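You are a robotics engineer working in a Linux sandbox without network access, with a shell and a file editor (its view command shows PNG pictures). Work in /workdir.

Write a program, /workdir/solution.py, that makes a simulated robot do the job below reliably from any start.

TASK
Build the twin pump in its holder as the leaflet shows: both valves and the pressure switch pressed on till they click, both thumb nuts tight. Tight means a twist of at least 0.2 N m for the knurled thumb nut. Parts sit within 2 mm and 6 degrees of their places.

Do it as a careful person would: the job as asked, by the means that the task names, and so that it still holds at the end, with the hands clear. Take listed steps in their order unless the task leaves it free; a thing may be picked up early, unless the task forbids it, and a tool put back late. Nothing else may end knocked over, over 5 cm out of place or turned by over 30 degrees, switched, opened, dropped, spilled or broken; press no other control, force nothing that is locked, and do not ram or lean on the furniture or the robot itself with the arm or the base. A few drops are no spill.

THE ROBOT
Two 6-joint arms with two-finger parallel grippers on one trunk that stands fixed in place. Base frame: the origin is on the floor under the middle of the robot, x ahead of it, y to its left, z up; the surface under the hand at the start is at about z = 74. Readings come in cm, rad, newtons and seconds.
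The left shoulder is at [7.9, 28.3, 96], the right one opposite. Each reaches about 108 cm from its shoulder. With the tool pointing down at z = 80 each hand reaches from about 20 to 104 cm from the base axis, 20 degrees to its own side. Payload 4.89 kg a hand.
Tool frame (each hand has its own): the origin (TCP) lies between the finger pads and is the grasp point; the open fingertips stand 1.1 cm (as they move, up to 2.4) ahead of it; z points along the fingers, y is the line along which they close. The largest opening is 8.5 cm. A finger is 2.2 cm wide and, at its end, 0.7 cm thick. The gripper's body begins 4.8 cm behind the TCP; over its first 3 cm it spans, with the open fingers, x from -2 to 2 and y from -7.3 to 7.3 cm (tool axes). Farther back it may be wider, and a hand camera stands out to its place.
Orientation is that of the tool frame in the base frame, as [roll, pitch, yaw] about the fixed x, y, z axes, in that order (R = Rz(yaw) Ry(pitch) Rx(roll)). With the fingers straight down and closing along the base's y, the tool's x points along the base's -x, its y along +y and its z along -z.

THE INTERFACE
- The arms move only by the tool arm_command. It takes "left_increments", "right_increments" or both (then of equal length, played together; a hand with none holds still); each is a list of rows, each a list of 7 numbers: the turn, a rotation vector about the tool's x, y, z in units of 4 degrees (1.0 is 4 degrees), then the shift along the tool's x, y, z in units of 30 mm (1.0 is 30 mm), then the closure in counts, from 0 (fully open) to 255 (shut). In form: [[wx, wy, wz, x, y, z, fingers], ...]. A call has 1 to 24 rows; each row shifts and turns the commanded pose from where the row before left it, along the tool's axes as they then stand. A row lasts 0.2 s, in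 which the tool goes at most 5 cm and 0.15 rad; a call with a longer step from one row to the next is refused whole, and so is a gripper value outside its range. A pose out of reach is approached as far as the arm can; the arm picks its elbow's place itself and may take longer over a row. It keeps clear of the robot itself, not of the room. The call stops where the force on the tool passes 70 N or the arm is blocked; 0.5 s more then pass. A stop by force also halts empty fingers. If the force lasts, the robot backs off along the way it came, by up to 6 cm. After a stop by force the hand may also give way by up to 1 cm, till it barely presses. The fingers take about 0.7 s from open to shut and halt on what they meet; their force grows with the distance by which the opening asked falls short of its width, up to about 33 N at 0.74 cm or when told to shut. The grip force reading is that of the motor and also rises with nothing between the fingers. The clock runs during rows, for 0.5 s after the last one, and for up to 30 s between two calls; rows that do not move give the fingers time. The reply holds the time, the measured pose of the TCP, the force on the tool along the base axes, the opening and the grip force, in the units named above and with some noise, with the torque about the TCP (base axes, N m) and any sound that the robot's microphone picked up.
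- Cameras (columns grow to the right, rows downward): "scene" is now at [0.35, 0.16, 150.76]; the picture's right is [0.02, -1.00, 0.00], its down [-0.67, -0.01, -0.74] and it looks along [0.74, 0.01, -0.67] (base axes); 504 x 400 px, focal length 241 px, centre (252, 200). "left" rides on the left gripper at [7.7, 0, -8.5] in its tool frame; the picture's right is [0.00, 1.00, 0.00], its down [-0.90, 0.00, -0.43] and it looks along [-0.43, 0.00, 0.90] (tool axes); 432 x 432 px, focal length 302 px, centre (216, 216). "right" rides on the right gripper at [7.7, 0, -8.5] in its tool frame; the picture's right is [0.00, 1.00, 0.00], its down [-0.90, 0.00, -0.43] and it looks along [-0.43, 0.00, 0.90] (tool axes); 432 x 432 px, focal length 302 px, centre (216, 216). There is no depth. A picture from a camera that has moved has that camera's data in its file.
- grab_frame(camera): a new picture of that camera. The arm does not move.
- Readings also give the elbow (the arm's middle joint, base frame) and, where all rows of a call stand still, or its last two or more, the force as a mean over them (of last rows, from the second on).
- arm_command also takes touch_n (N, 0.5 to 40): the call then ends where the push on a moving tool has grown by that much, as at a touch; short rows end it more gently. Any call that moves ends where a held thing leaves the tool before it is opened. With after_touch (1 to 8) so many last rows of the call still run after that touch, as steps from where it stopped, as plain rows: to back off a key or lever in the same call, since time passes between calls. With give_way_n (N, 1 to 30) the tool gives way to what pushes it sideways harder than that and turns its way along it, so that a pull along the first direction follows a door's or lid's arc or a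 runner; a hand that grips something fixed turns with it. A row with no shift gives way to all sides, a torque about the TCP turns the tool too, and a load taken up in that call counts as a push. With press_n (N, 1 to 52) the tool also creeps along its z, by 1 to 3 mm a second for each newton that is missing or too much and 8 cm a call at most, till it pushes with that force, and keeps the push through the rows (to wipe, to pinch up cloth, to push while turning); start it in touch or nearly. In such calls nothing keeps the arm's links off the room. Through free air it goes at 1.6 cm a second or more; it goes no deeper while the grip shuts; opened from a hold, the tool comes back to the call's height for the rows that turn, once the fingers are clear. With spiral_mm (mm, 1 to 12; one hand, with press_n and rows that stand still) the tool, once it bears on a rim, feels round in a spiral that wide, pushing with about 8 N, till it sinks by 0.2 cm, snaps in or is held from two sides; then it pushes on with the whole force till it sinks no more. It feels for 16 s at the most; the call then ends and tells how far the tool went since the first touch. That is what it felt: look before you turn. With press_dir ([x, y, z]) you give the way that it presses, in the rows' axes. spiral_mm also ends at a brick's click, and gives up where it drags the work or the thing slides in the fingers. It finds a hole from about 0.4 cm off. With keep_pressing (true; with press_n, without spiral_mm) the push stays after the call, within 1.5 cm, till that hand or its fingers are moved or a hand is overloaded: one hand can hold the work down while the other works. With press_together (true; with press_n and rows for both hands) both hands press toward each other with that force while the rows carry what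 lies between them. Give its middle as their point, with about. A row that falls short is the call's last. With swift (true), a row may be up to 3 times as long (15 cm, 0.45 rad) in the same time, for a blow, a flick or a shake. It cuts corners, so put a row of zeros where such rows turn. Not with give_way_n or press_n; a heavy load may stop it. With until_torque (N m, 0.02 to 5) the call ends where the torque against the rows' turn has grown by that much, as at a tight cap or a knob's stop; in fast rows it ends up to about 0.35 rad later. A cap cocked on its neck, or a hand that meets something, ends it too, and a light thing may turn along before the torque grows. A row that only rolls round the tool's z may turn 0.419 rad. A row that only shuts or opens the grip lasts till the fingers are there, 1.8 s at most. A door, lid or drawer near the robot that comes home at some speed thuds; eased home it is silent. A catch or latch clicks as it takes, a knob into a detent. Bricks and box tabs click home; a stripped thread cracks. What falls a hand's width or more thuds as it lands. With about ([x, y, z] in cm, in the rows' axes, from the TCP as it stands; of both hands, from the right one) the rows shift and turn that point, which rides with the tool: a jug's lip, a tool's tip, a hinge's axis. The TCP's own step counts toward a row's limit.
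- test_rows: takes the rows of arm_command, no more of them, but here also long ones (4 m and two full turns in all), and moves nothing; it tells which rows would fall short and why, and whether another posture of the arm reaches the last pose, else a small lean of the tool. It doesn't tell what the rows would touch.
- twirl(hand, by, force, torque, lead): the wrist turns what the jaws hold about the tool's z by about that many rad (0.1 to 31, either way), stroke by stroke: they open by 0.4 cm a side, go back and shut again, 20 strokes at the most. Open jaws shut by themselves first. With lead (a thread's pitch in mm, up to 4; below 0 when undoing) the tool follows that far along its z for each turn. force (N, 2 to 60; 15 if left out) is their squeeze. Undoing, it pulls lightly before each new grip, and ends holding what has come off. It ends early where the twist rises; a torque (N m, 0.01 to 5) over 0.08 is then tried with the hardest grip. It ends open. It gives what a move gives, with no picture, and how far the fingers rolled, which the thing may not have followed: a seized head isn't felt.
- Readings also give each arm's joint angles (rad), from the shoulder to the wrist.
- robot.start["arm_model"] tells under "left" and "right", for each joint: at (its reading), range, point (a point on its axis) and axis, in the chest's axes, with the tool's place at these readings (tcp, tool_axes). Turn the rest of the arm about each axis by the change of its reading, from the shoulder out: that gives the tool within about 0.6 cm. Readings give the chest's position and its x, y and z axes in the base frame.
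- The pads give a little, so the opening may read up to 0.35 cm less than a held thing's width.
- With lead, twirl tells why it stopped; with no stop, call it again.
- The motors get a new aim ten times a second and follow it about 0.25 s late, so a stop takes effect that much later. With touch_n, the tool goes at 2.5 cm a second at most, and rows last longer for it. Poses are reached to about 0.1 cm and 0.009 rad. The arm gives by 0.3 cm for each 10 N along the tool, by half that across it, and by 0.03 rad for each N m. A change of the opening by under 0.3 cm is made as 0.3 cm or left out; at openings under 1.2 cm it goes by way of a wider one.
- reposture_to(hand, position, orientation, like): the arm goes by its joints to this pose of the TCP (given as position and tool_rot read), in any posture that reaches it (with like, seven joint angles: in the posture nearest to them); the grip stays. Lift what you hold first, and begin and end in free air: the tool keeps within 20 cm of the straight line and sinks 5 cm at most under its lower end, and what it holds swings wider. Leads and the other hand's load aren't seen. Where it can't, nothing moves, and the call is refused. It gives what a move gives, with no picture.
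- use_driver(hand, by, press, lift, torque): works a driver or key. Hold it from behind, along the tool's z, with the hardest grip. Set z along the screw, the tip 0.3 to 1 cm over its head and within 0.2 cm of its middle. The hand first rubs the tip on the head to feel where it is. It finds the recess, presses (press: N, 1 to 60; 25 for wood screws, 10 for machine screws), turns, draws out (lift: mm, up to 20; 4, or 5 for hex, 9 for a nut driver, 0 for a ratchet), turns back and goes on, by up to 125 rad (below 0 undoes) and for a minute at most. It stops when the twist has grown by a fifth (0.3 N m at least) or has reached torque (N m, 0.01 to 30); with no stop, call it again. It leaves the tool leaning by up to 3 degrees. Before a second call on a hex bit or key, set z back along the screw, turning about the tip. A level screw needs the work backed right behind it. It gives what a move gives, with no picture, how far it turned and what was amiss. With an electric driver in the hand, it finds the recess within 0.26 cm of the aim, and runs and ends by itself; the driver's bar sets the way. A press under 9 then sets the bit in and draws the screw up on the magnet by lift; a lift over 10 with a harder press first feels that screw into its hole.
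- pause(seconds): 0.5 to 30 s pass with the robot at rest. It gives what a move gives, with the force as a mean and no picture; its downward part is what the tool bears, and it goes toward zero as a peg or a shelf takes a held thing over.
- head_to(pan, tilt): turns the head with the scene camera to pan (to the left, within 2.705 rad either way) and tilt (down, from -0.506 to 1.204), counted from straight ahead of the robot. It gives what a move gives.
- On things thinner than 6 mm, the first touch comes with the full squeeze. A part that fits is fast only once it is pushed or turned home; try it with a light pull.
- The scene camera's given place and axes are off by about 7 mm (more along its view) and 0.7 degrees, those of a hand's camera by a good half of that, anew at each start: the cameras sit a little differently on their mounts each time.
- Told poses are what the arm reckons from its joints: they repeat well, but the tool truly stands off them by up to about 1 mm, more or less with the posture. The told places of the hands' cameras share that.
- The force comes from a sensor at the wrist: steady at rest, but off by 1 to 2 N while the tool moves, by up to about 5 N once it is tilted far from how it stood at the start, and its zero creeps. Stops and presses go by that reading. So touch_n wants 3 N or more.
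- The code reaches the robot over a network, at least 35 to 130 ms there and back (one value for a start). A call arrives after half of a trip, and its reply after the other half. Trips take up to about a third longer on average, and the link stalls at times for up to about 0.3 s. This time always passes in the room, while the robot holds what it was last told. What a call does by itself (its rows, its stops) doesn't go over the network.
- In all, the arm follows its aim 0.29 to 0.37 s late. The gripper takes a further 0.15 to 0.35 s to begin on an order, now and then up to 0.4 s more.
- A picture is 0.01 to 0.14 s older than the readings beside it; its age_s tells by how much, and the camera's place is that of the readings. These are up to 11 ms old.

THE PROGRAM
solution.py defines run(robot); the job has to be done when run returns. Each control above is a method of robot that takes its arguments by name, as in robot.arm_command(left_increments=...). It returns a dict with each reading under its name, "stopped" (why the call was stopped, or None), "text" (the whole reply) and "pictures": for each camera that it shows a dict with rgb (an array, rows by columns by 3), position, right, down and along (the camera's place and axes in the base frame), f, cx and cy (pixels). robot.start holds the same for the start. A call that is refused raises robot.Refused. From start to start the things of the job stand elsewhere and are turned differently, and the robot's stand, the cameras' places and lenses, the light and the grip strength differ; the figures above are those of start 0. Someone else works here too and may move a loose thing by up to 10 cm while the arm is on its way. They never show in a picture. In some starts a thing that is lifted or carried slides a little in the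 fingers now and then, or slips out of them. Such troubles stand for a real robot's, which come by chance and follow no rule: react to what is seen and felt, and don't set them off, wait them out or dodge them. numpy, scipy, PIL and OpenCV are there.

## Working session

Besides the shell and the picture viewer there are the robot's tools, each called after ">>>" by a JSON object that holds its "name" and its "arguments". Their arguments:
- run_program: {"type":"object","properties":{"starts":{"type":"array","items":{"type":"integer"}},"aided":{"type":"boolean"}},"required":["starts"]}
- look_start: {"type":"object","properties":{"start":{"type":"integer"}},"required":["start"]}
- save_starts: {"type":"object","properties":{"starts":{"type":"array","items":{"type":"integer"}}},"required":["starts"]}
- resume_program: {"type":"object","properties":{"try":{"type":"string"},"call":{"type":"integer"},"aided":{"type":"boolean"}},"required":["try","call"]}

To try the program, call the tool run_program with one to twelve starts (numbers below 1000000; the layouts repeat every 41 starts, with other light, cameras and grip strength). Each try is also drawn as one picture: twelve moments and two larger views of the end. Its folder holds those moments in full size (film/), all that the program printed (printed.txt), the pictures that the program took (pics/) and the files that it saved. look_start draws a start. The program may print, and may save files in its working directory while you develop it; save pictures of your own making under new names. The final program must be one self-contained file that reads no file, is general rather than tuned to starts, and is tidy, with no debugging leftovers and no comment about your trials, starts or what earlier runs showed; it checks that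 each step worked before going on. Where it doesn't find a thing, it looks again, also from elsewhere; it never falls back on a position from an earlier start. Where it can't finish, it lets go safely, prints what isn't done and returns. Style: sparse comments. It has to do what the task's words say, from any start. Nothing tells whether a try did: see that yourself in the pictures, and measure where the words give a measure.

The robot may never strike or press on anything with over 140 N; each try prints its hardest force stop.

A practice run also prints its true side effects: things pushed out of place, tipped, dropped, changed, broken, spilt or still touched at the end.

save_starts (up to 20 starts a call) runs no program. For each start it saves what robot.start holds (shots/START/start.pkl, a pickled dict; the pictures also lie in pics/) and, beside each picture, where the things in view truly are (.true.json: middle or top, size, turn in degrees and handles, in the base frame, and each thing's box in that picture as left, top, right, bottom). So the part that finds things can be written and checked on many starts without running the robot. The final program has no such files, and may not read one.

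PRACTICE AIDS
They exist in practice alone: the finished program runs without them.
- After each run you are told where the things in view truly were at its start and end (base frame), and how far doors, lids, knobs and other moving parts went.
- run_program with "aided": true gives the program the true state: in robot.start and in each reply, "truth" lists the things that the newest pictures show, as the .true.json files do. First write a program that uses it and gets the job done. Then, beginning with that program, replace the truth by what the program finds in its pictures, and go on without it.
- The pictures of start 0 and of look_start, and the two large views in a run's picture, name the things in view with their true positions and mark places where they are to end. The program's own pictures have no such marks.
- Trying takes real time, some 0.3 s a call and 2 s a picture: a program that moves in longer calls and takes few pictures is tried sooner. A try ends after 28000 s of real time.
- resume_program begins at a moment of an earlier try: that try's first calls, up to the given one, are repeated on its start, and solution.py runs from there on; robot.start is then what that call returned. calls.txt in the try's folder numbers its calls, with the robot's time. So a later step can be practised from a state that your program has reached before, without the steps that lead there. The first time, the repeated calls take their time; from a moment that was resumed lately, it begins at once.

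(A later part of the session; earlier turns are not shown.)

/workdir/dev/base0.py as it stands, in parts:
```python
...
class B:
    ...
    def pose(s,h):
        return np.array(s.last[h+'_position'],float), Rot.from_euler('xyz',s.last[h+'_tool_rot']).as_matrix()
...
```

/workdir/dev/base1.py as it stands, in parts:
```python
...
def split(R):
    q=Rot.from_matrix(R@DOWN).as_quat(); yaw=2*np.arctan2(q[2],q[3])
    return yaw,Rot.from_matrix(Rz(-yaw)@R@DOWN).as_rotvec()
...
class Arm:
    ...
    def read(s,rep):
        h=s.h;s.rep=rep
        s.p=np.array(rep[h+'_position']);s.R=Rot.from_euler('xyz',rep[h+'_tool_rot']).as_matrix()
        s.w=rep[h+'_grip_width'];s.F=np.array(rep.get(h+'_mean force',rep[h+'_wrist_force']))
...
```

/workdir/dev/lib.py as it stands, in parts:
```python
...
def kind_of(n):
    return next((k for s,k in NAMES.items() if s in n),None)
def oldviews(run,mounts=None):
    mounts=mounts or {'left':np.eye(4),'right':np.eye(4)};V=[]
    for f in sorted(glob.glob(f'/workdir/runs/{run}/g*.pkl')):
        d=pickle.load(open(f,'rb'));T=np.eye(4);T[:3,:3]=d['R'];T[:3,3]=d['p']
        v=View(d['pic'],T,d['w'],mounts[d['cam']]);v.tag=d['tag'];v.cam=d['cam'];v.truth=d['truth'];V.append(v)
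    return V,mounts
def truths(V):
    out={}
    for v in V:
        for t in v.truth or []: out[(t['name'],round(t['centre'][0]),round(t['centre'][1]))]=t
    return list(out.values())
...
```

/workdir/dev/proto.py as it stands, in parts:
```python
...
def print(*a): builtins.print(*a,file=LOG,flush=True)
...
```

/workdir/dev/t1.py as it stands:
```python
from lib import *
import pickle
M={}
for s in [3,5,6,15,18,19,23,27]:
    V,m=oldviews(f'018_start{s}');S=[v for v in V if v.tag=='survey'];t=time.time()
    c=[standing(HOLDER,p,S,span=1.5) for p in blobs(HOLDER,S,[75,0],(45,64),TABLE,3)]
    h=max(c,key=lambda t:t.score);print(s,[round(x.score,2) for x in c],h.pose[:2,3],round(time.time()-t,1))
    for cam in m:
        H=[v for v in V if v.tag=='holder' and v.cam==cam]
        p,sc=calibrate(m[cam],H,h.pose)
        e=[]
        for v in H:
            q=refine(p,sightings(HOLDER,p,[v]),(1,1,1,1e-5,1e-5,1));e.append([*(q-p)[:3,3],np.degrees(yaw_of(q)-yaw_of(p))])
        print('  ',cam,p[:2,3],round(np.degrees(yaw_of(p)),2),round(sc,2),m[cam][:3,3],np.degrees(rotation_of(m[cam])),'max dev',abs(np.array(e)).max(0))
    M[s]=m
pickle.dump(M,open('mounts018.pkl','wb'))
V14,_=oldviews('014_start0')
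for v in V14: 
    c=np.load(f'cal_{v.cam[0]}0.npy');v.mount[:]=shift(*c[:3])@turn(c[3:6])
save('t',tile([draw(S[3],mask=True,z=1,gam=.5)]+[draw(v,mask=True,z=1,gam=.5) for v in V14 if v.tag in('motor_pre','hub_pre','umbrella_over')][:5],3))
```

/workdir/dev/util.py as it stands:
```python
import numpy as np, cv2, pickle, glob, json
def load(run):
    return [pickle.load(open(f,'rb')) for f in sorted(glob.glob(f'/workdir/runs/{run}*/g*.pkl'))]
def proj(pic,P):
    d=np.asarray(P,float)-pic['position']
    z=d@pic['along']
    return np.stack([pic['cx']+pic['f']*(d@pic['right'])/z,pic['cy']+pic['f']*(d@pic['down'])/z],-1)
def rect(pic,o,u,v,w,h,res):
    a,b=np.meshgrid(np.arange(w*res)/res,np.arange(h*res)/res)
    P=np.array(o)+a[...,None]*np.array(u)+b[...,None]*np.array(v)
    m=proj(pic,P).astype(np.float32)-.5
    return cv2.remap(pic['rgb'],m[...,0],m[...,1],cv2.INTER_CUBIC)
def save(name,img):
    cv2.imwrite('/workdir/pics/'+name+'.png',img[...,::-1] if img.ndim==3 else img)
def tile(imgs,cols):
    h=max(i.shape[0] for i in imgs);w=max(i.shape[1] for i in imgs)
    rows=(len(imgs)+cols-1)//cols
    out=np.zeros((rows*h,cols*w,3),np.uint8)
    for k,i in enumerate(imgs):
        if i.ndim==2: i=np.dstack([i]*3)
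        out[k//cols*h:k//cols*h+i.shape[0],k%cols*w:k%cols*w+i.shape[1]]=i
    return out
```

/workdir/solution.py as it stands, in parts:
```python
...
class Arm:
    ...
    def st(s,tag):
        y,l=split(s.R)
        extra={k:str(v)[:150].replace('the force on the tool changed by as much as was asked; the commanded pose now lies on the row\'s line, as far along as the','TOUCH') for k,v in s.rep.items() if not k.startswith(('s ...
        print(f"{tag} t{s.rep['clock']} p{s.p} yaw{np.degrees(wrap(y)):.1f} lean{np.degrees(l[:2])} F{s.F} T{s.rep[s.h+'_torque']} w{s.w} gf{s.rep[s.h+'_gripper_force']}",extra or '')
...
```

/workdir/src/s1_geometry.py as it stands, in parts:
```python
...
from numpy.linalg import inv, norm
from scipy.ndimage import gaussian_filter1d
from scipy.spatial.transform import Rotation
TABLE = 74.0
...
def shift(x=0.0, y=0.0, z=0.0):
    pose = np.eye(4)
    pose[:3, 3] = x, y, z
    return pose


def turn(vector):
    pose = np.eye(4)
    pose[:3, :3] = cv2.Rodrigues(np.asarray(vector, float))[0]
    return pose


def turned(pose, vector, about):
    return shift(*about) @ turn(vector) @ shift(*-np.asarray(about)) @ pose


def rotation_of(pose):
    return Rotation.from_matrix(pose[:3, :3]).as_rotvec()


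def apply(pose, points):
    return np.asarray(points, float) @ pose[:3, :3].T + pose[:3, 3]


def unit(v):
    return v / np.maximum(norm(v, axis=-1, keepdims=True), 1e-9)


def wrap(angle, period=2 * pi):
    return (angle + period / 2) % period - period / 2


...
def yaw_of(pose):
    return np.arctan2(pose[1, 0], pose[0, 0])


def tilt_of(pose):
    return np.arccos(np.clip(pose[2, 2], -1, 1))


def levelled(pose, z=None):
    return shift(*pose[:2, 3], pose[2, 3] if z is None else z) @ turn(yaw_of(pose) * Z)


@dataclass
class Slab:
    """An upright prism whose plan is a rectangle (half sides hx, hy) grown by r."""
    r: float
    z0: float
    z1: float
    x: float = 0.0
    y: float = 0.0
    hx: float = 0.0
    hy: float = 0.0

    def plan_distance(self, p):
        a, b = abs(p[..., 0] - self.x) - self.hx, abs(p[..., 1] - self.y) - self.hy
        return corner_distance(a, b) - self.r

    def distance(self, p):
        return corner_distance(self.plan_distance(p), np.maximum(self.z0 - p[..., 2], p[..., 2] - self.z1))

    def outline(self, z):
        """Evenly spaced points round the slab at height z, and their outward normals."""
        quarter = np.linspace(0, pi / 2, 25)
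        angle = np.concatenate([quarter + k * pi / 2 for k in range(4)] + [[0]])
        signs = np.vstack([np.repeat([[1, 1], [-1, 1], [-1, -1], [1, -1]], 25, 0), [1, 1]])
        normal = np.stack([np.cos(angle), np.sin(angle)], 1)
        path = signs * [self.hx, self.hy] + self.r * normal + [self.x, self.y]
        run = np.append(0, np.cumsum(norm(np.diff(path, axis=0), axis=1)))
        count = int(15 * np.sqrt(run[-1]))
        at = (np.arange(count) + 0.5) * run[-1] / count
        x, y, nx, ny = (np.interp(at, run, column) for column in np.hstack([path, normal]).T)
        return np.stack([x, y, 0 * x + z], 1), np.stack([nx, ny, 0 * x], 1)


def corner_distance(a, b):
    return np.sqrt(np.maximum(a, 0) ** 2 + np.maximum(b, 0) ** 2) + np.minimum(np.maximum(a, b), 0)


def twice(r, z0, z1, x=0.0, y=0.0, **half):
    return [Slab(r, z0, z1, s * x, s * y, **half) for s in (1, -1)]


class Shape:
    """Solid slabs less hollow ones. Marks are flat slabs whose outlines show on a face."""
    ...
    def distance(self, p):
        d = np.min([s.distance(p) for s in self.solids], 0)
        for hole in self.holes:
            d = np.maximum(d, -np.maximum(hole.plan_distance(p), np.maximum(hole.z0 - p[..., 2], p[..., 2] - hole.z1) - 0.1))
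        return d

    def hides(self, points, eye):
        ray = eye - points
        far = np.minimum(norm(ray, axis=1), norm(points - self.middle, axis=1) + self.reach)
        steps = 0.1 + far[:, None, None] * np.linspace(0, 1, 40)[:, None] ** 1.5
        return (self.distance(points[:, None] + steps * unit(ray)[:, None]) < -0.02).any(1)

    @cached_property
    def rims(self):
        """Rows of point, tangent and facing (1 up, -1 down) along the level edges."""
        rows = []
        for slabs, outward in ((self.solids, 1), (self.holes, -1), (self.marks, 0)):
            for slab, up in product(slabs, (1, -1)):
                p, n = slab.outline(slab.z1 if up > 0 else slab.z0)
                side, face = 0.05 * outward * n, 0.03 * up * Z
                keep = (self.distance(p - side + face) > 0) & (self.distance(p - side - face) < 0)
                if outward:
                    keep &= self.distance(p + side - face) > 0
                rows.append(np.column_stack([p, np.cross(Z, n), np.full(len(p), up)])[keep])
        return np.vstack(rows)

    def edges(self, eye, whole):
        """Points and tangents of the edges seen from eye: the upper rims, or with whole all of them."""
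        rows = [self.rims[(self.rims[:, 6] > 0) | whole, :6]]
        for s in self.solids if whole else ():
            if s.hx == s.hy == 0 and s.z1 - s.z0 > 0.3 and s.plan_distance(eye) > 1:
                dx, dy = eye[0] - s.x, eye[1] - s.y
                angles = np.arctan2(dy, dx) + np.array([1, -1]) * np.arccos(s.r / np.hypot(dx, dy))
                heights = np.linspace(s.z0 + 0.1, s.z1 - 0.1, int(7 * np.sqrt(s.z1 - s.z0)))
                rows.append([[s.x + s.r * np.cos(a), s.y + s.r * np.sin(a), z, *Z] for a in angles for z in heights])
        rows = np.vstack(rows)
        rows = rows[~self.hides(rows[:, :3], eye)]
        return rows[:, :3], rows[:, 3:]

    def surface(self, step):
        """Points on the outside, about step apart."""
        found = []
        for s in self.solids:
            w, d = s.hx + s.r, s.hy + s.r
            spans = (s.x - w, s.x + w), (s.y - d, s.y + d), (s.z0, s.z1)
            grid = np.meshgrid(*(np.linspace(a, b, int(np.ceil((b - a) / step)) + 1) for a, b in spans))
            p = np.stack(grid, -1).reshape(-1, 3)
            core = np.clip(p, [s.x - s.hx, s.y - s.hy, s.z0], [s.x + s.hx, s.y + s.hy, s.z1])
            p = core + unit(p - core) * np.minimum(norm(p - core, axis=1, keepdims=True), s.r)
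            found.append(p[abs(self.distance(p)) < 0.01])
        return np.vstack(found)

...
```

View /workdir/pics/t.png

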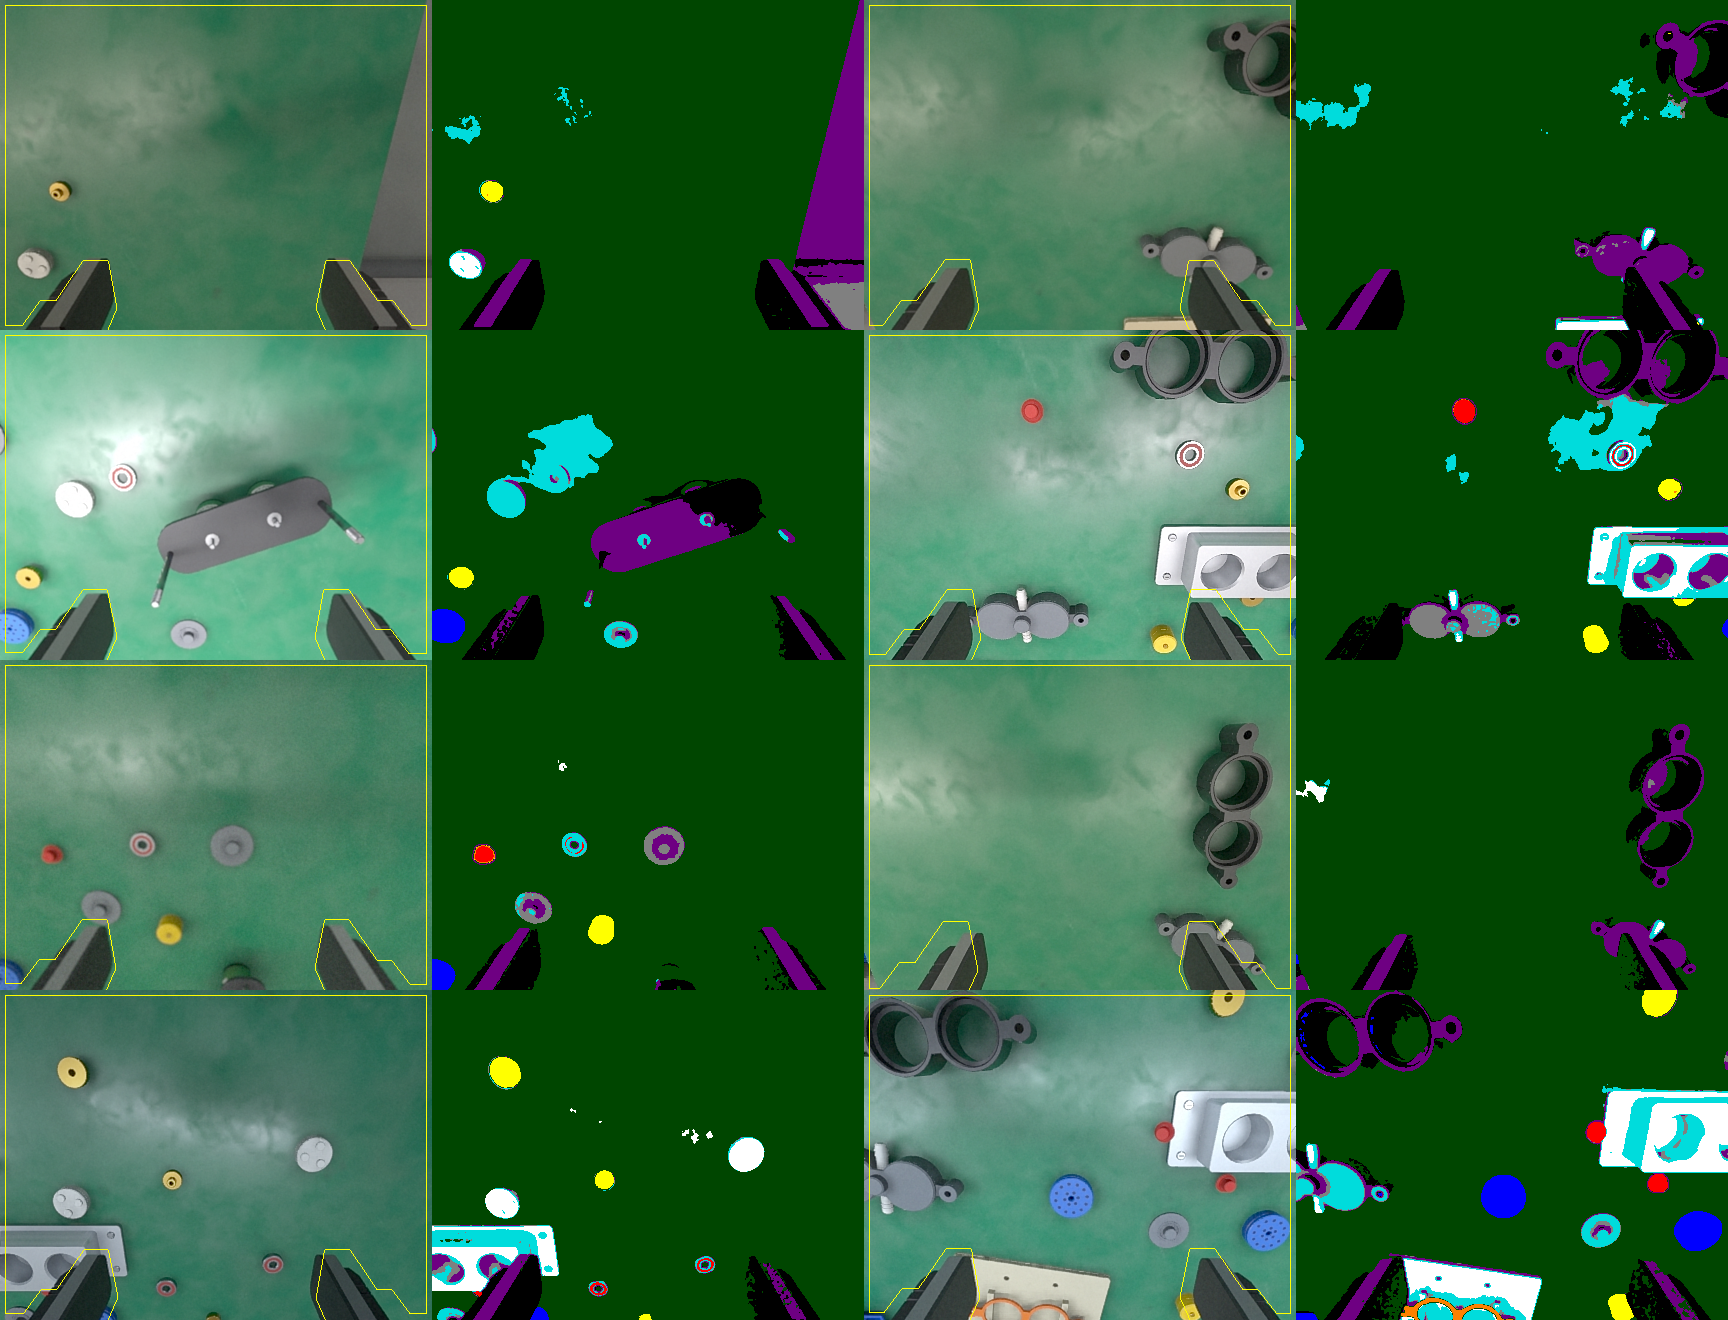

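```bash
cd /workdir/src && python - <<'E'
import re
s=open('s2_parts.py').read()
s=s.replace("twice(2.135, 0.9, 4.236, SHAFT)), 4.2)","twice(2.135, 0.9, 4.236, SHAFT)), 1.2)").replace("('red', 'white')","('red', 'white', 'grey')")
open('s2_parts.py','w').write(s)
s=open('s3_vision.py').read()
s=s.replace("view.tone(kind.tones[:1] if kind.round else kind.tones)","view.tone(kind.tones)").replace("return cv2.erode(mask, np.ones((5, 5), np.uint8))","return cv2.erode(mask, np.ones((7, 7), np.uint8))")
s=s.replace("mask = np.pad(np.ones(np.subtract(self.rgb.shape[:2], 6), np.uint8), 3)","mask = np.pad(np.ones(np.subtract(self.rgb.shape[:2], 2), np.uint8), 1)")
open('s3_vision.py','w').write(s)
E
cd ../dev && sed -i 's/standing(HOLDER,p,S)/standing(HOLDER,p,S,span=1.5)/' t1.py && python t1.py
```

```text
3 [np.float64(0.71), np.float64(0.18), np.float64(0.16)] [69.257 -5.012] 0.9
   left [69.496 -5.035] 90.18 0.86 [-0.191  0.296 -0.066] [-0.132  0.445 -0.102] max dev [0.033 0.018 0.032 0.115]
   right [69.56 -5.06] 90.09 0.88 [-0.087  0.073  0.264] [-0.272  0.109  0.191] max dev [0.032 0.019 0.025 0.11 ]
5 [np.float64(0.68), np.float64(0.18), np.float64(0.18)] [69.594 -5.344] 0.7
   left [69.588 -4.97 ] 90.11 0.86 [ 0.387 -0.045 -0.718] [-0.378 -0.249 -0.025] max dev [0.023 0.043 0.043 0.151]
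   right [69.513 -5.044] 89.96 0.9 [ 0.322 -0.082  0.189] [ 0.058 -0.014 -0.05 ] max dev [0.015 0.018 0.055 0.107]
6 [np.float64(0.72), np.float64(0.25), np.float64(0.25)] [ 69.824 -10.067] 0.9
   left [69.473 -9.97 ] 89.86 0.78 [-0.17   0.198  0.229] [0.232 0.038 0.036] max dev [0.088 0.027 0.097 0.096]
   right [ 69.612 -10.048] 89.67 0.93 [ 0.172 -0.01   0.111] [ 0.374 -0.379  0.11 ] max dev [0.01  0.005 0.025 0.086]
15 [np.float64(0.65), np.float64(0.17), np.float64(0.2)] [69.558 -4.851] 0.8
   left [69.43  -4.991] 90.06 0.85 [ 0.159 -0.408  0.195] [-0.217  0.037 -0.296] max dev [0.048 0.042 0.073 0.096]
   right [69.576 -5.07 ] 89.93 0.86 [-0.272 -0.011 -0.004] [-0.078  0.044  0.198] max dev [0.048 0.04  0.05  0.129]
18 [np.float64(0.49), np.float64(0.26), np.float64(0.25)] [74.697 -4.919] 0.8
   left [74.487 -5.039] 90.44 0.82 [ 0.017  0.05  -0.288] [ 0.196  0.149 -0.049] max dev [0.062 0.027 0.066 0.181]
   right [74.473 -5.049] 90.01 0.9 [-0.352 -0.221 -0.987] [ 0.373  0.327 -0.077] max dev [0.019 0.018 0.023 0.088]
19 [np.float64(0.36), np.float64(0.16), np.float64(0.22)] [69.43  -5.202] 0.9
   left [69.402 -5.088] 89.96 0.89 [0.09  0.027 0.267] [ 0.378 -0.062 -0.446] max dev [0.024 0.029 0.034 0.17 ]
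   right [69.519 -4.951] 90.45 0.88 [-0.402  0.231 -0.505] [-0.514  0.306 -0.385] max dev [0.032 0.023 0.037 0.154]
23 [np.float64(0.35), np.float64(0.22), np.float64(0.21)] [73.259 -1.023] 0.9
   left [74.035 -0.522] 89.56 0.35 [-0.054  0.487  0.725] [ 1.876 -0.081  0.369] max dev [0.307 0.278 0.149 0.442]
   right [74.189 -0.442] 89.95 0.47 [ 0.006  0.325 -0.965] [ 0.253  0.241 -0.384] max dev [0.206 0.405 0.583 0.099]
27 [np.float64(0.59), np.float64(0.25), np.float64(0.26)] [74.432 -9.778] 0.9
   left [ 74.436 -10.03 ] 90.11 0.92 [ 0.145  0.089 -0.704] [ 0.3    0.262 -0.087] max dev [0.014 0.01  0.017 0.086]
   right [ 74.547 -10.054] 89.83 0.91 [-0.181  0.109  0.434] [ 0.048 -0.144 -0.197] max dev [0.018 0.022 0.024 0.086]
```

```bash
cd /workdir
cd dev && cat > t3.py <<'E'
from lib import *
def cal2(mount,views,holder,extra):
    seen = sightings(HOLDER, holder, views)
    drift, play = np.zeros(12), np.array([0.5] * 3 + [0.01] * 3 + [1, 1, 0.1]+extra)
    guides=[refine(slide(holder,[s],1.5),[s],(1,1,.5,1e-5,1e-5,.1)) for s in seen]
    for span in (0,0,4, 3, 2, 1.5, 1.5,1.5):
        stack = []
        for s,g in zip(seen,guides):
            slope, points, offsets, weights = s.equations(holder, span or 1)
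            at,n=s.pixels(holder)
            if not span: offsets=((s.pixels(g)[0]-at)*n).sum(1);weights=0*weights+edge_score(g,[s])**4
            axes = s.view.pose[:3, :3];u=(at-s.view.centre)/s.view.f
            sg=np.tanh((sample(s.view.rgb,at+2*n).sum(1)*1.-sample(s.view.rgb,at-2*n).sum(1))/60)
            ex=np.column_stack([(u*n).sum(1)*s.view.f,(u*n).sum(1)*(u*u).sum(1)*s.view.f,sg])
            rows = [-slope @ axes, -np.cross(points - s.view.eye, slope) @ axes,
                    slope[:, :2], np.cross(points - holder[:3, 3], slope)[:, 2:],ex]
            stack.append((np.hstack(rows), offsets-ex@drift[9:], weights))
        A=[np.concatenate(c) for c in zip(*stack)]
        step = robust_step(*A, 1 / play ** 2, drift, max(0.35, span / 5) if span else 2)
        mount[:] = mount @ shift(*step[:3]) @ turn(step[3:6])
        holder, drift = shift(*step[6:8]) @ holder @ turn(step[8] * Z), drift + step
    return holder, np.median(abs(A[1][A[2]>0])),drift
for s in [3,5,6,15,18,19,23,27]:
    V,m=oldviews(f'018_start{s}');S=[v for v in V if v.tag=='survey']
    h=max([standing(HOLDER,p,S,span=1.5) for p in blobs(HOLDER,S,[75,0],(45,64),TABLE,3)],key=lambda t:t.score)
    for cam in m:
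        H=[v for v in V if v.tag=='holder' and v.cam==cam]
        for ex in([1e-6]*3,[.05,.05,1]):
            m[cam][:]=np.eye(4);p,r,d=cal2(m[cam],H,h.pose,ex)
            print(s,cam[0],p[:2,3],round(np.degrees(yaw_of(p)),2),round(r,3),d[:3],np.degrees(d[3:6]),d[9:])
E
python t3.py
```

```text
3 l [69.496 -5.035] 90.18 0.251 [-0.193  0.296 -0.067] [-0.134  0.445 -0.102] [ 0. -0. -0.]
3 l [69.496 -5.034] 90.25 0.239 [-0.193  0.278 -0.099] [-0.193  0.447 -0.16 ] [ 0.004 -0.023 -0.071]
3 r [69.56 -5.06] 90.09 0.205 [-0.088  0.073  0.264] [-0.272  0.11   0.191] [ 0. -0. -0.]
3 r [69.561 -5.06 ] 90.11 0.204 [-0.09   0.075  0.32 ] [-0.271  0.114  0.17 ] [-0.002 -0.006 -0.046]
5 l [69.588 -4.971] 90.11 0.219 [ 0.385 -0.046 -0.718] [-0.379 -0.248 -0.025] [ 0. -0.  0.]
5 l [69.587 -4.971] 90.14 0.223 [ 0.387 -0.047 -0.759] [-0.384 -0.244 -0.05 ] [ 0.003 -0.01   0.021]
5 r [69.513 -5.044] 89.96 0.18 [ 0.322 -0.084  0.192] [ 0.059 -0.014 -0.05 ] [ 0. -0. -0.]
5 r [69.514 -5.043] 89.97 0.182 [ 0.322 -0.08   0.145] [ 0.058 -0.011 -0.049] [ 0.003 -0.008 -0.038]
6 l [69.473 -9.97 ] 89.87 0.283 [-0.171  0.199  0.229] [0.233 0.043 0.029] [ 0. -0. -0.]
6 l [69.473 -9.972] 90.01 0.189 [-0.17   0.177 -0.05 ] [ 0.147  0.046 -0.106] [ 0.013 -0.015 -0.255]
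6 r [ 69.612 -10.048] 89.67 0.14 [ 0.172 -0.01   0.11 ] [ 0.374 -0.38   0.109] [ 0. -0.  0.]
6 r [ 69.611 -10.048] 89.65 0.139 [ 0.174 -0.014  0.076] [ 0.362 -0.385  0.123] [ 0.002 -0.     0.063]
15 l [69.43  -4.991] 90.06 0.226 [ 0.16  -0.407  0.202] [-0.218  0.04  -0.295] [ 0. -0. -0.]
15 l [69.428 -4.991] 89.98 0.238 [ 0.163 -0.433  0.019] [-0.285  0.032 -0.218] [ 0.011 -0.032 -0.021]
15 r [69.576 -5.07 ] 89.93 0.244 [-0.272 -0.011 -0.004] [-0.077  0.044  0.198] [ 0. -0. -0.]
15 r [69.574 -5.075] 89.93 0.231 [-0.276 -0.003 -0.165] [-0.074  0.053  0.194] [ 0.009 -0.021 -0.142]
18 l [74.487 -5.039] 90.44 0.3 [ 0.017  0.05  -0.288] [ 0.197  0.149 -0.049] [ 0. -0. -0.]
18 l [74.486 -5.041] 90.49 0.276 [ 0.022  0.055 -0.428] [ 0.187  0.142 -0.077] [ 0.007 -0.016 -0.22 ]
18 r [74.473 -5.049] 90.01 0.169 [-0.351 -0.223 -0.986] [ 0.372  0.329 -0.075] [-0. -0.  0.]
18 r [74.474 -5.049] 90.03 0.171 [-0.354 -0.226 -0.876] [ 0.357  0.329 -0.093] [-0.004 -0.009  0.007]
19 l [69.402 -5.088] 89.96 0.202 [0.09  0.027 0.266] [ 0.38  -0.062 -0.445] [ 0. -0.  0.]
19 l [69.401 -5.088] 89.94 0.187 [0.094 0.012 0.204] [ 0.331 -0.073 -0.412] [ 0.005 -0.011  0.077]
19 r [69.519 -4.951] 90.45 0.23 [-0.397  0.237 -0.494] [-0.516  0.302 -0.387] [-0. -0.  0.]
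19 r [69.521 -4.952] 90.44 0.263 [-0.398  0.218 -0.395] [-0.578  0.274 -0.399] [-0.003  0.007  0.046]
23 l [74.587 -0.024] 90.09 0.285 [0.254 0.085 0.852] [-0.162  0.346  0.038] [ 0. -0.  0.]
23 l [74.588 -0.022] 90.08 0.403 [ 0.189  0.149 -0.198] [-0.195  0.856  0.315] [ 0.008 -0.    -0.28 ]
23 r [74.485 -0.019] 89.91 0.157 [ 0.476  0.412 -0.852] [-0.115  0.146 -0.394] [ 0. -0. -0.]
23 r [74.487 -0.018] 89.89 0.142 [ 0.475  0.408 -0.897] [-0.119  0.149 -0.366] [ 0.003 -0.009 -0.06 ]
27 l [ 74.436 -10.03 ] 90.11 0.163 [ 0.145  0.09  -0.704] [ 0.299  0.262 -0.087] [-0. -0.  0.]
27 l [ 74.437 -10.03 ] 90.11 0.161 [ 0.143  0.076 -0.62 ] [ 0.264  0.27  -0.085] [-0.002 -0.015  0.021]
27 r [ 74.547 -10.054] 89.83 0.193 [-0.182  0.11   0.434] [ 0.048 -0.144 -0.197] [ 0. -0. -0.]
27 r [ 74.547 -10.053] 89.87 0.198 [-0.183  0.104  0.38 ] [ 0.025 -0.141 -0.226] [ 0.004 -0.012 -0.003]
```

```bash
cd /workdir/src && python - <<'E'
s=open('s3_vision.py').read()
a=s.index("    seen = sightings(HOLDER, holder, views)");b=s.index("            axes = s.view.pose[:3, :3]")
s=s[:a]+'''    seen = sightings(HOLDER, holder, views)
    guides = [refine(slide(holder, [s], 1.5), [s], (1, 1, 0.5, 1e-5, 1e-5, 0.1)) for s in seen]
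    drift, play = np.zeros(9), np.array([0.5] * 3 + [0.01] * 3 + [1, 1, 0.1])
    for span in (10, 10, 5, 4, 3, 3, 2, 2, 1.5, 1.5):
        stack = []
        for s, guide in zip(seen, guides):
            slope, points, offsets, weights = s.equations(holder, span)
            if span == 10:
                at, normal = s.pixels(holder)
                offsets = ((s.pixels(guide)[0] - at) * normal).sum(1)
                weights = np.full(len(at), edge_score(guide, [s]) ** 4)
'''+s[b:]
s=s.replace("""                'blue':""","""                'wood': (hue > 15) & (hue < 115) & (sat < 0.5) & (level > 1),
                'blue':""")
open('s3_vision.py','w').write(s)
s=open('s2_parts.py').read()
s=s.replace("Kind('seal board', 1, ('white',)","Kind('seal board', 1, ('wood', 'white')")
open('s2_parts.py','w').write(s)
E
cd ../dev && python t1.py | grep -A2 '^23' ; cat > t4.py <<'E'
from lib import *
M=pickle.load(open('mounts018.pkl','rb'))
for s in map(int,sys.argv[1:]):
    V,m=oldviews(f'018_start{s}',M[s]);T=truths(V);t0=time.time()
    if s==3: print([t for t in T if 'board' in t['name'] or 'leaflet' in t['name'] or not kind_of(t['name'])])
    line=f'{s}:'
    for k in KINDS[1:]+(BOARD,):
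        c=[standing(k,p,V) for p in blobs(k,V,[75,0],(42,60),TABLE+1.7*(k is GASKET),8 if k.round else 3)]
        tt=[t for t in T if kind_of(t['name']) is k];good=[];used=[]
        for t in tt:
            n=[x for x in c if norm(x.pose[:2,3]-t['centre'][:2])<1];used+=n
            b=max(n,key=lambda x:x.score) if n else None
            good.append(f"{b.score:.2f}#{c.index(b)}e{norm(b.pose[:2,3]-t['centre'][:2])*10:.0f}".replace('0.','.') if b else 'MISS')
        bad=max([x for x in c if x not in used],key=lambda x:x.score,default=None)
        what=''
        if bad and bad.score>.3: what=next((t['name'].split()[-1][:3] for t in T if norm(bad.pose[:2,3]-t['centre'][:2])<4),str(bad.pose[:2,3].round()))
        line+=f" {k.name.split()[0][:3]+k.name.split()[-1][:3]} {','.join(good)}/{bad.score if bad else 0:.2f}{what}"
    print(line,round(time.time()-t0))
E
python t4.py 3 5 6 15 & python t4.py 18 19 23 27; wait
```

```text
23 [np.float64(0.35), np.float64(0.22), np.float64(0.21)] [73.259 -1.023] 0.9
   left [74.587 -0.024] 90.08 0.86 [0.256 0.086 0.836] [-0.164  0.346  0.038] max dev [0.035 0.034 0.051 0.161]
   right [74.485 -0.019] 89.91 0.9 [ 0.472  0.412 -0.852] [-0.117  0.145 -0.394] max dev [0.026 0.014 0.039 0.079]
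18: motuni .39#0e3,MISS/0.16 drihou .73#0e1/0.14 pumhea .74#0e1/0.24 gasgas .66#0e1/0.33[ 96. -22.] valpla .62#1e1,.65#0e1/0.30[100. -50.] diadia .67#0e0,.69#1e0/0.14 wobpla .70#0e0,.67#1e0/0.49gas preswi .61#0e1/0.25 thunut .85#0e1,.72#1e1/0.34swi beabea .68#0e1,.62#1e1/0.12 drihub .73#4e1,.68#0e1/0.31swi umbval .90#0e1,.78#1e1/0.37bea seaboa .66#0e1/0.42gas 7
19: motuni .54#0e2,MISS/0.16 drihou .68#0e1/0.24 pumhea .70#0e1/0.12 gasgas .72#0e2/0.26 valpla .63#1e0,.69#0e1/0.33[ 96. -50.] diadia .83#0e1,.71#1e2/0.25 wobpla .85#1e2,.94#0e1/0.47gas preswi .71#0e1/0.19 thunut .74#0e1,.57#1e2/0.32swi beabea .93#0e0,.85#1e1/0.24 drihub .58#3e1,.78#0e1/0.29 umbval .56#1e3,.62#0e1/0.61bea seaboa .75#0e1/0.48gas 8
23: motuni .58#0e0,MISS/0.21 drihou .78#0e0/0.18 pumhea .61#0e0/0.17 gasgas .68#0e1/0.30[107. -23.] valpla .74#0e0,.62#1e0/0.24 diadia .86#1e1,.87#0e1/0.21 wobpla .87#0e1,.90#1e1/0.59gas preswi .81#0e1/0.18 thunut .90#1e1,.90#0e1/0.31swi beabea .85#1e1,.67#0e1/0.25 drihub .73#1e1,.63#0e0/0.28 umbval .35#0e2,.76#1e1/0.52bea seaboa /0.87gas 8
27: motuni .69#0e1,MISS,MISS/0.23 drihou .70#0e0/0.09 pumhea .78#0e1/0.12 gasgas .80#0e1/0.32[ 98. -29.] valpla .63#0e0,.79#1e0/0.27 diadia .74#0e1,MISS/0.19 wobpla .60#1e0,.90#0e1/0.51gas preswi .79#0e1/0.24 thunut .83#1e0,.85#0e1/0.25 beabea .56#0e1,.89#1e0/0.25 drihub .58#1e1,.65#3e0/0.32nut umbval .36#0e1,.65#1e1/0.51bea seaboa .77#0e1/0.51gas 7
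[{'name': 'seal board', 'centre': [89.1, -29.6, 74.9], 'size': [19.0, 10.4, 1.7], 'yaw': -88.0, 'tilt': 0, 'foot_top_z': [74.0, 75.7]}, {'name': 'twin pump bench stock tray', 'centre': [105.0, -56.0, 76.2], 'size': [17.0, 23.0, 4.5], 'yaw': -89.0, 'tilt': 0, 'foot_top_z': [74.0, 78.5]}, {'name': 'leaflet', 'centre': [108.2, -5.1, 87.3], 'size': [42.0, 19.3, 26.5], 'yaw': -84.0, 'tilt': 0, 'foot_top_z': [74.0, 100.5]}]
3: motuni .65#0e1,MISS,MISS/0.23 drihou .73#0e1/0.27 pumhea .69#0e1/0.22 gasgas .71#0e1/0.28 valpla .75#0e1,.75#1e1/0.29 diadia .82#1e0,.77#0e0/0.27 wobpla .78#0e2,.84#1e1/0.28 preswi .79#0e1/0.26 thunut .83#0e1,.85#1e0/0.34swi beabea .81#0e1,.74#1e0/0.25 drihub .78#1e1,.74#0e1/0.27 umbval .48#1e4,.82#0e1/0.63bea seaboa .69#0e1/0.44gas 8
5: motuni .56#0e2,MISS/0.21 drihou .77#0e1/0.12 pumhea .71#0e0/0.15 gasgas .78#0e1/0.28 valpla .68#0e0,.68#1e0/0.30[ 95. -50.] diadia .70#0e1,.71#1e0/0.26 wobpla .84#2e1,.71#0e1/0.43gas preswi .79#0e1/0.23 thunut .94#1e1,.76#0e1/0.33swi beabea .90#0e2,.74#1e2/0.35val drihub .80#0e1,.64#1e1/0.30 umbval .58#1e3,.84#0e1/0.52bea seaboa .75#0e0/0.46gas 8
6: motuni .57#0e1,MISS/0.16 drihou .67#0e2/0.08 pumhea .61#0e1/0.07 gasgas .66#0e1/0.27 valpla .63#1e1,.58#0e0/0.32[ 95. -55.] diadia .85#0e0,.58#1e1/0.15 wobpla .60#1e1,.73#0e0/0.50gas preswi .62#0e2/0.14 thunut .17#4e1,.53#0e2/0.39swi beabea .81#0e0,.74#1e1/0.32val drihub .63#2e1,.53#0e1/0.25 umbval .49#1e1,.74#0e2/0.48bea seaboa .72#0e1/0.49gas 7
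15: motuni .58#0e1/0.19 drihou .71#0e1/0.13 pumhea .69#0e1/0.17 gasgas .75#0e1/0.28 valpla .59#1e1,.60#0e0/0.28 diadia .84#1e0,.59#0e1/0.26 wobpla .68#1e1,.89#0e0/0.43gas preswi .61#0e1/0.24 thunut .87#0e1,.79#4e1/0.36swi beabea .70#1e2,.92#0e1/0.33val drihub .75#1e1,.81#0e1/0.34swi umbval .78#1e1,.75#0e1/0.59bea seaboa .70#0e1/0.42gas 8
```

```bash
cd /workdir/src && python - <<'E'
s=open('s2_parts.py').read()
s=s.replace('''    face: float         # height of the face that shows most from above
    width: float = 0.0  # of the place where it is gripped
    tips: float = 0.0   # height of the fingertips there
''','''    face: float        # height of the face that shows most from above
    grips: tuple = ()  # width, height and how far the fingertips pass that height; the first serves for fitting
''')
for a,b in [("6.4, 5.2, 5.3)","6.4, ((5.2, 6.15, 0.85),))"),("0.9, 2.0, 0.2)","0.9, ((2.0, 0.55, 0.35),))"),("0.8, 2.56, 0.15)","0.8, ((2.56, 0.45, 0.3),))"),
 ("1.25, 3.55, 0.3)","1.25, ((3.55, 0.7, 0.4),))"),("3.6, 4.1, 1.8)","3.6, ((4.1, 2.7, 0.9),))"),("0.4, 1.35, 0.55)","0.4, ((1.35, 0.88, 0.33), (4.56, 0.2, 0.35)))"),
 ("1.4, 4.55, 0.65)","1.4, ((4.55, 1.0, 0.35), (4.55, 0.7, 0.4)))"),("0.8, 1.18, 0.75)","0.8, ((1.2, 1.08, 0.38), (2.04, 0.45, 0.35)))"),("0.4, 1.4, -0.15)","0.4, ((1.4, 0.2, 0.35),))"),
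 ("2.1, 1.92, 2.35)","2.1, ((1.92, 2.7, 0.4),))"),("1.4, 2.56, 0.45)","1.4, ((2.56, 0.9, 0.45),))"),("2.1, 2.8, 0.8)","2.1, ((2.8, 1.3, 0.5),))")]:
    assert a in s,a
    s=s.replace(a,b)
s=s.replace("KINDS = HOLDER, MOTOR,","KINDS = BOARD, MOTOR,")
s=s.replace('''@dataclass(eq=False)
class Thing:
    kind: Kind
    pose: np.ndarray
    score: float = 1.0
''','''@dataclass
class Step:
    kind: Kind
    place: float        # along the pump, from its middle
    height: float       # of the part's foot over the table when it is home
    entry: float        # how far above that it first meets the pump
    guide: Kind         # the part that sets its place
    short: float = 0.0  # how far above home the hand gets it without force


def both(kind, place, *rest):
    return [Step(kind, side * place, *rest) for side in (1, -1)]


STEPS = [Step(MOTOR, 0, 0.78, 3.5, HOLDER),
         *both(HUB, SHAFT, 7.2, 1.5, MOTOR),
         *both(BEARING, SHAFT, 8.1, 0.8, HUB),
         *both(WOBBLE, SHAFT, 8.22, 0.7, BEARING),
         Step(HOUSING, 0, 7.15, 7.55, MOTOR),
         *both(DIAPHRAGM, SHAFT, 9.8, 0.95, HOUSING),
         *both(PLATE, SHAFT, 10.2, 0.8, HOUSING),
         *both(VALVE, SHAFT, 11.2, 0.4, PLATE, 0.1),
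         Step(GASKET, 0, 10.75, 3.95, HOUSING, 1.0),
         Step(HEAD, 0, 11.13, 3.55, GASKET),
         *both(NUT, STUD, 13.32, 1.4, HEAD, 0.6),
         Step(SWITCH, 0, 13.3, 0.95, HEAD, 0.1)]


@dataclass(eq=False)
class Thing:
    kind: Kind
    pose: np.ndarray
    score: float = 1.0
    fell: bool = False
''')
open('s2_parts.py','w').write(s)

s=open('s1_geometry.py').read()
s+='''
    @cached_property
    def fine_skin(self):
        return self.surface(0.13)


class Relief:
    """The height of everything on the table, as a map."""
    CORNER, SIZE = np.array([25.0, -70.0]), np.array([100.0, 140.0])

    def __init__(self, things, ground, cell=0.1):
        self.cell, self.grown = cell, {}
        size = np.round(self.SIZE / cell).astype(int)
        self.map = cv2.resize(ground, tuple(size[::-1]), interpolation=cv2.INTER_NEAREST)
        for thing in things:
            points = apply(thing.pose, thing.kind.shape.fine_skin)
            np.maximum.at(self.map, self.cells(points), points[:, 2].astype(np.float32))

    def cells(self, points):
        index = ((points[..., :2] - self.CORNER) / self.cell).astype(int).clip(0, np.subtract(self.map.shape, 1))
        return index[..., 0], index[..., 1]

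    def over(self, points, margin):
        """How high the points are over whatever lies within margin of them."""
        if margin not in self.grown:
            size = 2 * int(round(margin / self.cell)) + 1
            self.grown[margin] = cv2.dilate(self.map, cv2.getStructuringElement(cv2.MORPH_ELLIPSE, (size, size)))
        return points[..., 2] - self.grown[margin][self.cells(points)]

    def gap(self, points, margin):
        return self.over(points, margin).min()
'''
open('s1_geometry.py','w').write(s)
s=open('s2_parts.py').read()
s+='''

@lru_cache(maxsize=None)
def hand_points(opening):
    """Points on the pads, and on the rest of the hand."""
    solids = hand_shape(opening).solids
    return Shape(solids[:2]).surface(0.4), Shape(solids[2:]).surface(1.1)
'''
open('s2_parts.py','w').write(s)
s=open('s3_vision.py').read()
s=s.replace("return {'red':","return {'mat': mat,\n                'red':")
s=s.replace('''    @cached_property
    def slopes''','''    def beside(self, things):
        """1 where neither the hand nor any of the things is in the picture."""
        mask = self.clear.copy()
        for thing in things:
            for points in thing.kind.shape.hulls if (thing.middle - self.eye) @ self.pose[:3, 2] > 6 else ():
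                cv2.fillConvexPoly(mask, cv2.convexHull(self.project(apply(thing.pose, points)).astype(np.int32)), 0)
        return cv2.erode(mask, np.ones((5, 5), np.uint8))

    @cached_property
    def slopes''')
a=s.index("def standing(")
s=s[:a]+'''def rated(kind, pose, seen):
    return Thing(kind, pose, edge_score(pose, seen) * min(1, tone_score(kind, pose, seen) / 0.6) if seen else 0.0)


def standing(kind, pose, views, others=(), span=0.8):
    """Fits the kind near a pose, keeping its height and tilt."""
    near = sorted(views, key=lambda view: norm(view.eye - pose[:3, 3]))
    seen = sorted(sightings(kind, pose, near, 7, others=others), key=lambda s: -s.share)[:4]
    if seen:
        yaws = [0.0] if kind.round else radians(np.arange(-6, 7, 1.5))
        pose = refine(slide(pose, seen, span, yaws), seen, spans=(2.5, 1.5))
    return rated(kind, pose, seen)


def overlap(a, b):
    if BOARD in (a.kind, b.kind) and a.kind is not b.kind:
        return False
    small, large = sorted((a, b), key=lambda t: t.kind.shape.radius)
    local = apply(inv(large.pose), small.middle)
    solids = large.kind.shape.solids[large.kind is HOLDER:]
    return min(s.plan_distance(local) for s in solids) < min(small.kind.shape.radius / 2, 1)


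def find_things(views, centre, span, known):
    """The things in an area that are not among the known ones."""
    found = []
    for small in (False, True):
        options, blocks = [], [t for t in known + found if t.kind.shape.top > 3]
        missing = {k: k.count - sum(t.kind is k for t in known) for k in KINDS if k.round == small}
        for kind in (k for k in missing if missing[k] > 0):
            for foot in {GASKET: (1.7, 0), VALVE: (0, 0.65)}.get(kind, (0,)):
                poses = blobs(kind, views, centre, span, TABLE + foot, 8 if small else 3)
                options += [standing(kind, pose, views, blocks) for pose in poses]
        for thing in sorted(options, key=lambda t: -t.score):
            enough = 0.25 if thing.kind is VALVE else 0.42 if small else 0.33
            if thing.score > enough and missing[thing.kind] and not any(overlap(thing, t) for t in known + found):
                found.append(thing)
                missing[thing.kind] -= 1
    return found


def ground_heights(views, things):
    """A map of the table in which all else, such as the leaflet, rises steeply from its near edge."""
    grid = np.mgrid[0.25:Relief.SIZE[0]:0.5, 0.25:Relief.SIZE[1]:0.5, 0:1][..., 0].transpose(1, 2, 0) + [*Relief.CORNER, TABLE]
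    votes = 0
    for view in views:
        votes = votes + sample(view.beside(things) * np.where(view.tones['mat'], -2, 1).astype(np.float32), view.project(grid))
    foreign = cv2.morphologyEx((votes > 0.5).astype(np.uint8), cv2.MORPH_OPEN, np.ones((15, 15), np.uint8))
    run = np.zeros(foreign.shape, np.float32)
    for row in range(1, len(run)):
        run[row] = (run[row - 1] + 0.5) * foreign[row]
    return TABLE + np.minimum(1.75 * run + foreign, 27).astype(np.float32)


def lumps(kind, views, centre, span, others, relief, most=1):
    """Places in space, best first, where the views agree on a lump of the kind's colour."""
    cell = max(0.3, span / 70)
    grid = np.mgrid[-span:span:cell, -span:span:cell, 0.2:16 if span < 20 else 3:cell].transpose(1, 2, 3, 0) + [*centre[:2], TABLE]
    alike = [t for t in others if {*t.kind.tones, *kind.tones} <= {'white', 'grey', 'black', 'wood', *kind.tones}
             and ({'white', 'grey', 'black'} & {*kind.tones} or {*t.kind.tones} & {*kind.tones})]
    votes = looks = 0
    for view in views:
        at, free = view.project(grid), view.beside(alike).astype(np.float32)
        votes = votes + sample(view.tone(kind.tones) * (0.7 * free + 0.3 * view.clear).astype(np.float32), at)
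        looks = looks + sample(view.clear.astype(np.float32), at)
    share = (votes / np.maximum(looks, 1.5)) ** 3 * (relief.over(grid, 0.1) > 0)
    size = min(kind.shape.radius, 2) / cell
    reply = gaussian_filter(share, size / 2, mode='constant') - gaussian_filter(share, 1.2 * size, mode='constant')
    places = []
    while len(places) < most and reply.max() > 0.03:
        places.append(grid[np.unravel_index(reply.argmax(), reply.shape)])
        reply[norm(grid[..., :2] - places[-1][:2], axis=-1) < 1.5 * kind.shape.radius] = 0
    return places


def tumbled(kind, place, views, others):
    """Fits of the kind at a place, begun from all the ways it can lie."""
    if kind.round:
        ways = [(tilt, yaw) for tilt in radians(np.arange(0, 181, 30))
                for yaw in np.linspace(0, 2 * pi, max(1, int(12 * np.sin(tilt))), endpoint=False)]
    else:
        ways = list(product(radians([0, 60, 90, 120, 180, 240, 270, 300]), radians(np.arange(0, 180, 12))))
    poses = [shift(*place) @ turn(yaw * Z) @ turn(tilt * X) @ shift(*-kind.shape.middle) for tilt, yaw in ways]
    for spans, keep in (((10, 7, 5), 14), ((5, 3, 2), 5)):
        fits = [free_fit(kind, pose, views, others if keep < 10 else (), spans) for pose in poses]
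        poses = [pose for _, pose in sorted(fits, key=lambda fit: -fit[0])[:keep]]
    return poses


def free_fit(kind, pose, views, others, spans):
    """Fits all edges in all ways; returns how much speaks for the pose, and the pose."""
    seen = sightings(kind, pose, views, whole=True, others=others)
    if not seen:
        return -np.inf, pose
    pose = refine(pose, seen, LOOSE, spans)
    return (rated(kind, pose, seen).score - 0.3) * sum(len(s.points) for s in seen), pose


def recognise(guess, views, others, relief):
    """The thing's pose from close views, however it lies; None if it is not there."""
    kind = guess.kind
    thing = standing(kind, guess.pose, views, others)
    seen = sightings(kind, thing.pose, views, others=others)
    if seen:
        thing = rated(kind, refine(thing.pose, seen, LOOSE), seen)
    if thing.score < 0.62 or guess.fell or tilt_of(thing.pose) > radians(8):
        poses = [thing.pose]
        for place in lumps(kind, views, guess.middle, kind.shape.radius + 2.5, others, relief):
            poses += tumbled(kind, place, views, others)
        pose = max((free_fit(kind, pose, views, others, (2, 1.5)) for pose in poses), key=lambda fit: fit[0])[1]
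        if kind in (BEARING, GASKET) and pose[2, 2] < 0:
            pose = pose @ turned(np.eye(4), pi * X, kind.shape.middle)
        same = norm(pose[:3, 3] - thing.pose[:3, 3]) < 0.2 and pose[:3, 2] @ thing.pose[:3, 2] > 0.99
        if not same or tilt_of(pose) > radians(8):
            thing = rated(kind, pose, sightings(kind, pose, views, whole=True, others=others))
    if thing.score < 0.45:
        return None
    if tilt_of(thing.pose) < radians(5 if kind.round else 2) and abs(thing.pose[2, 3] - TABLE) < 0.2:
        return standing(kind, levelled(thing.pose, TABLE), views, others, 0.2)
    return thing
'''
s=s.replace('''def sightings(kind, pose, views, **how):''','''def sightings(kind, pose, views, most=None, **how):''').replace("for view in near]\n    return [s for s in found","for view in near[:most]]\n    return [s for s in found")
open('s3_vision.py','w').write(s)
s=open('s1_geometry.py').read()
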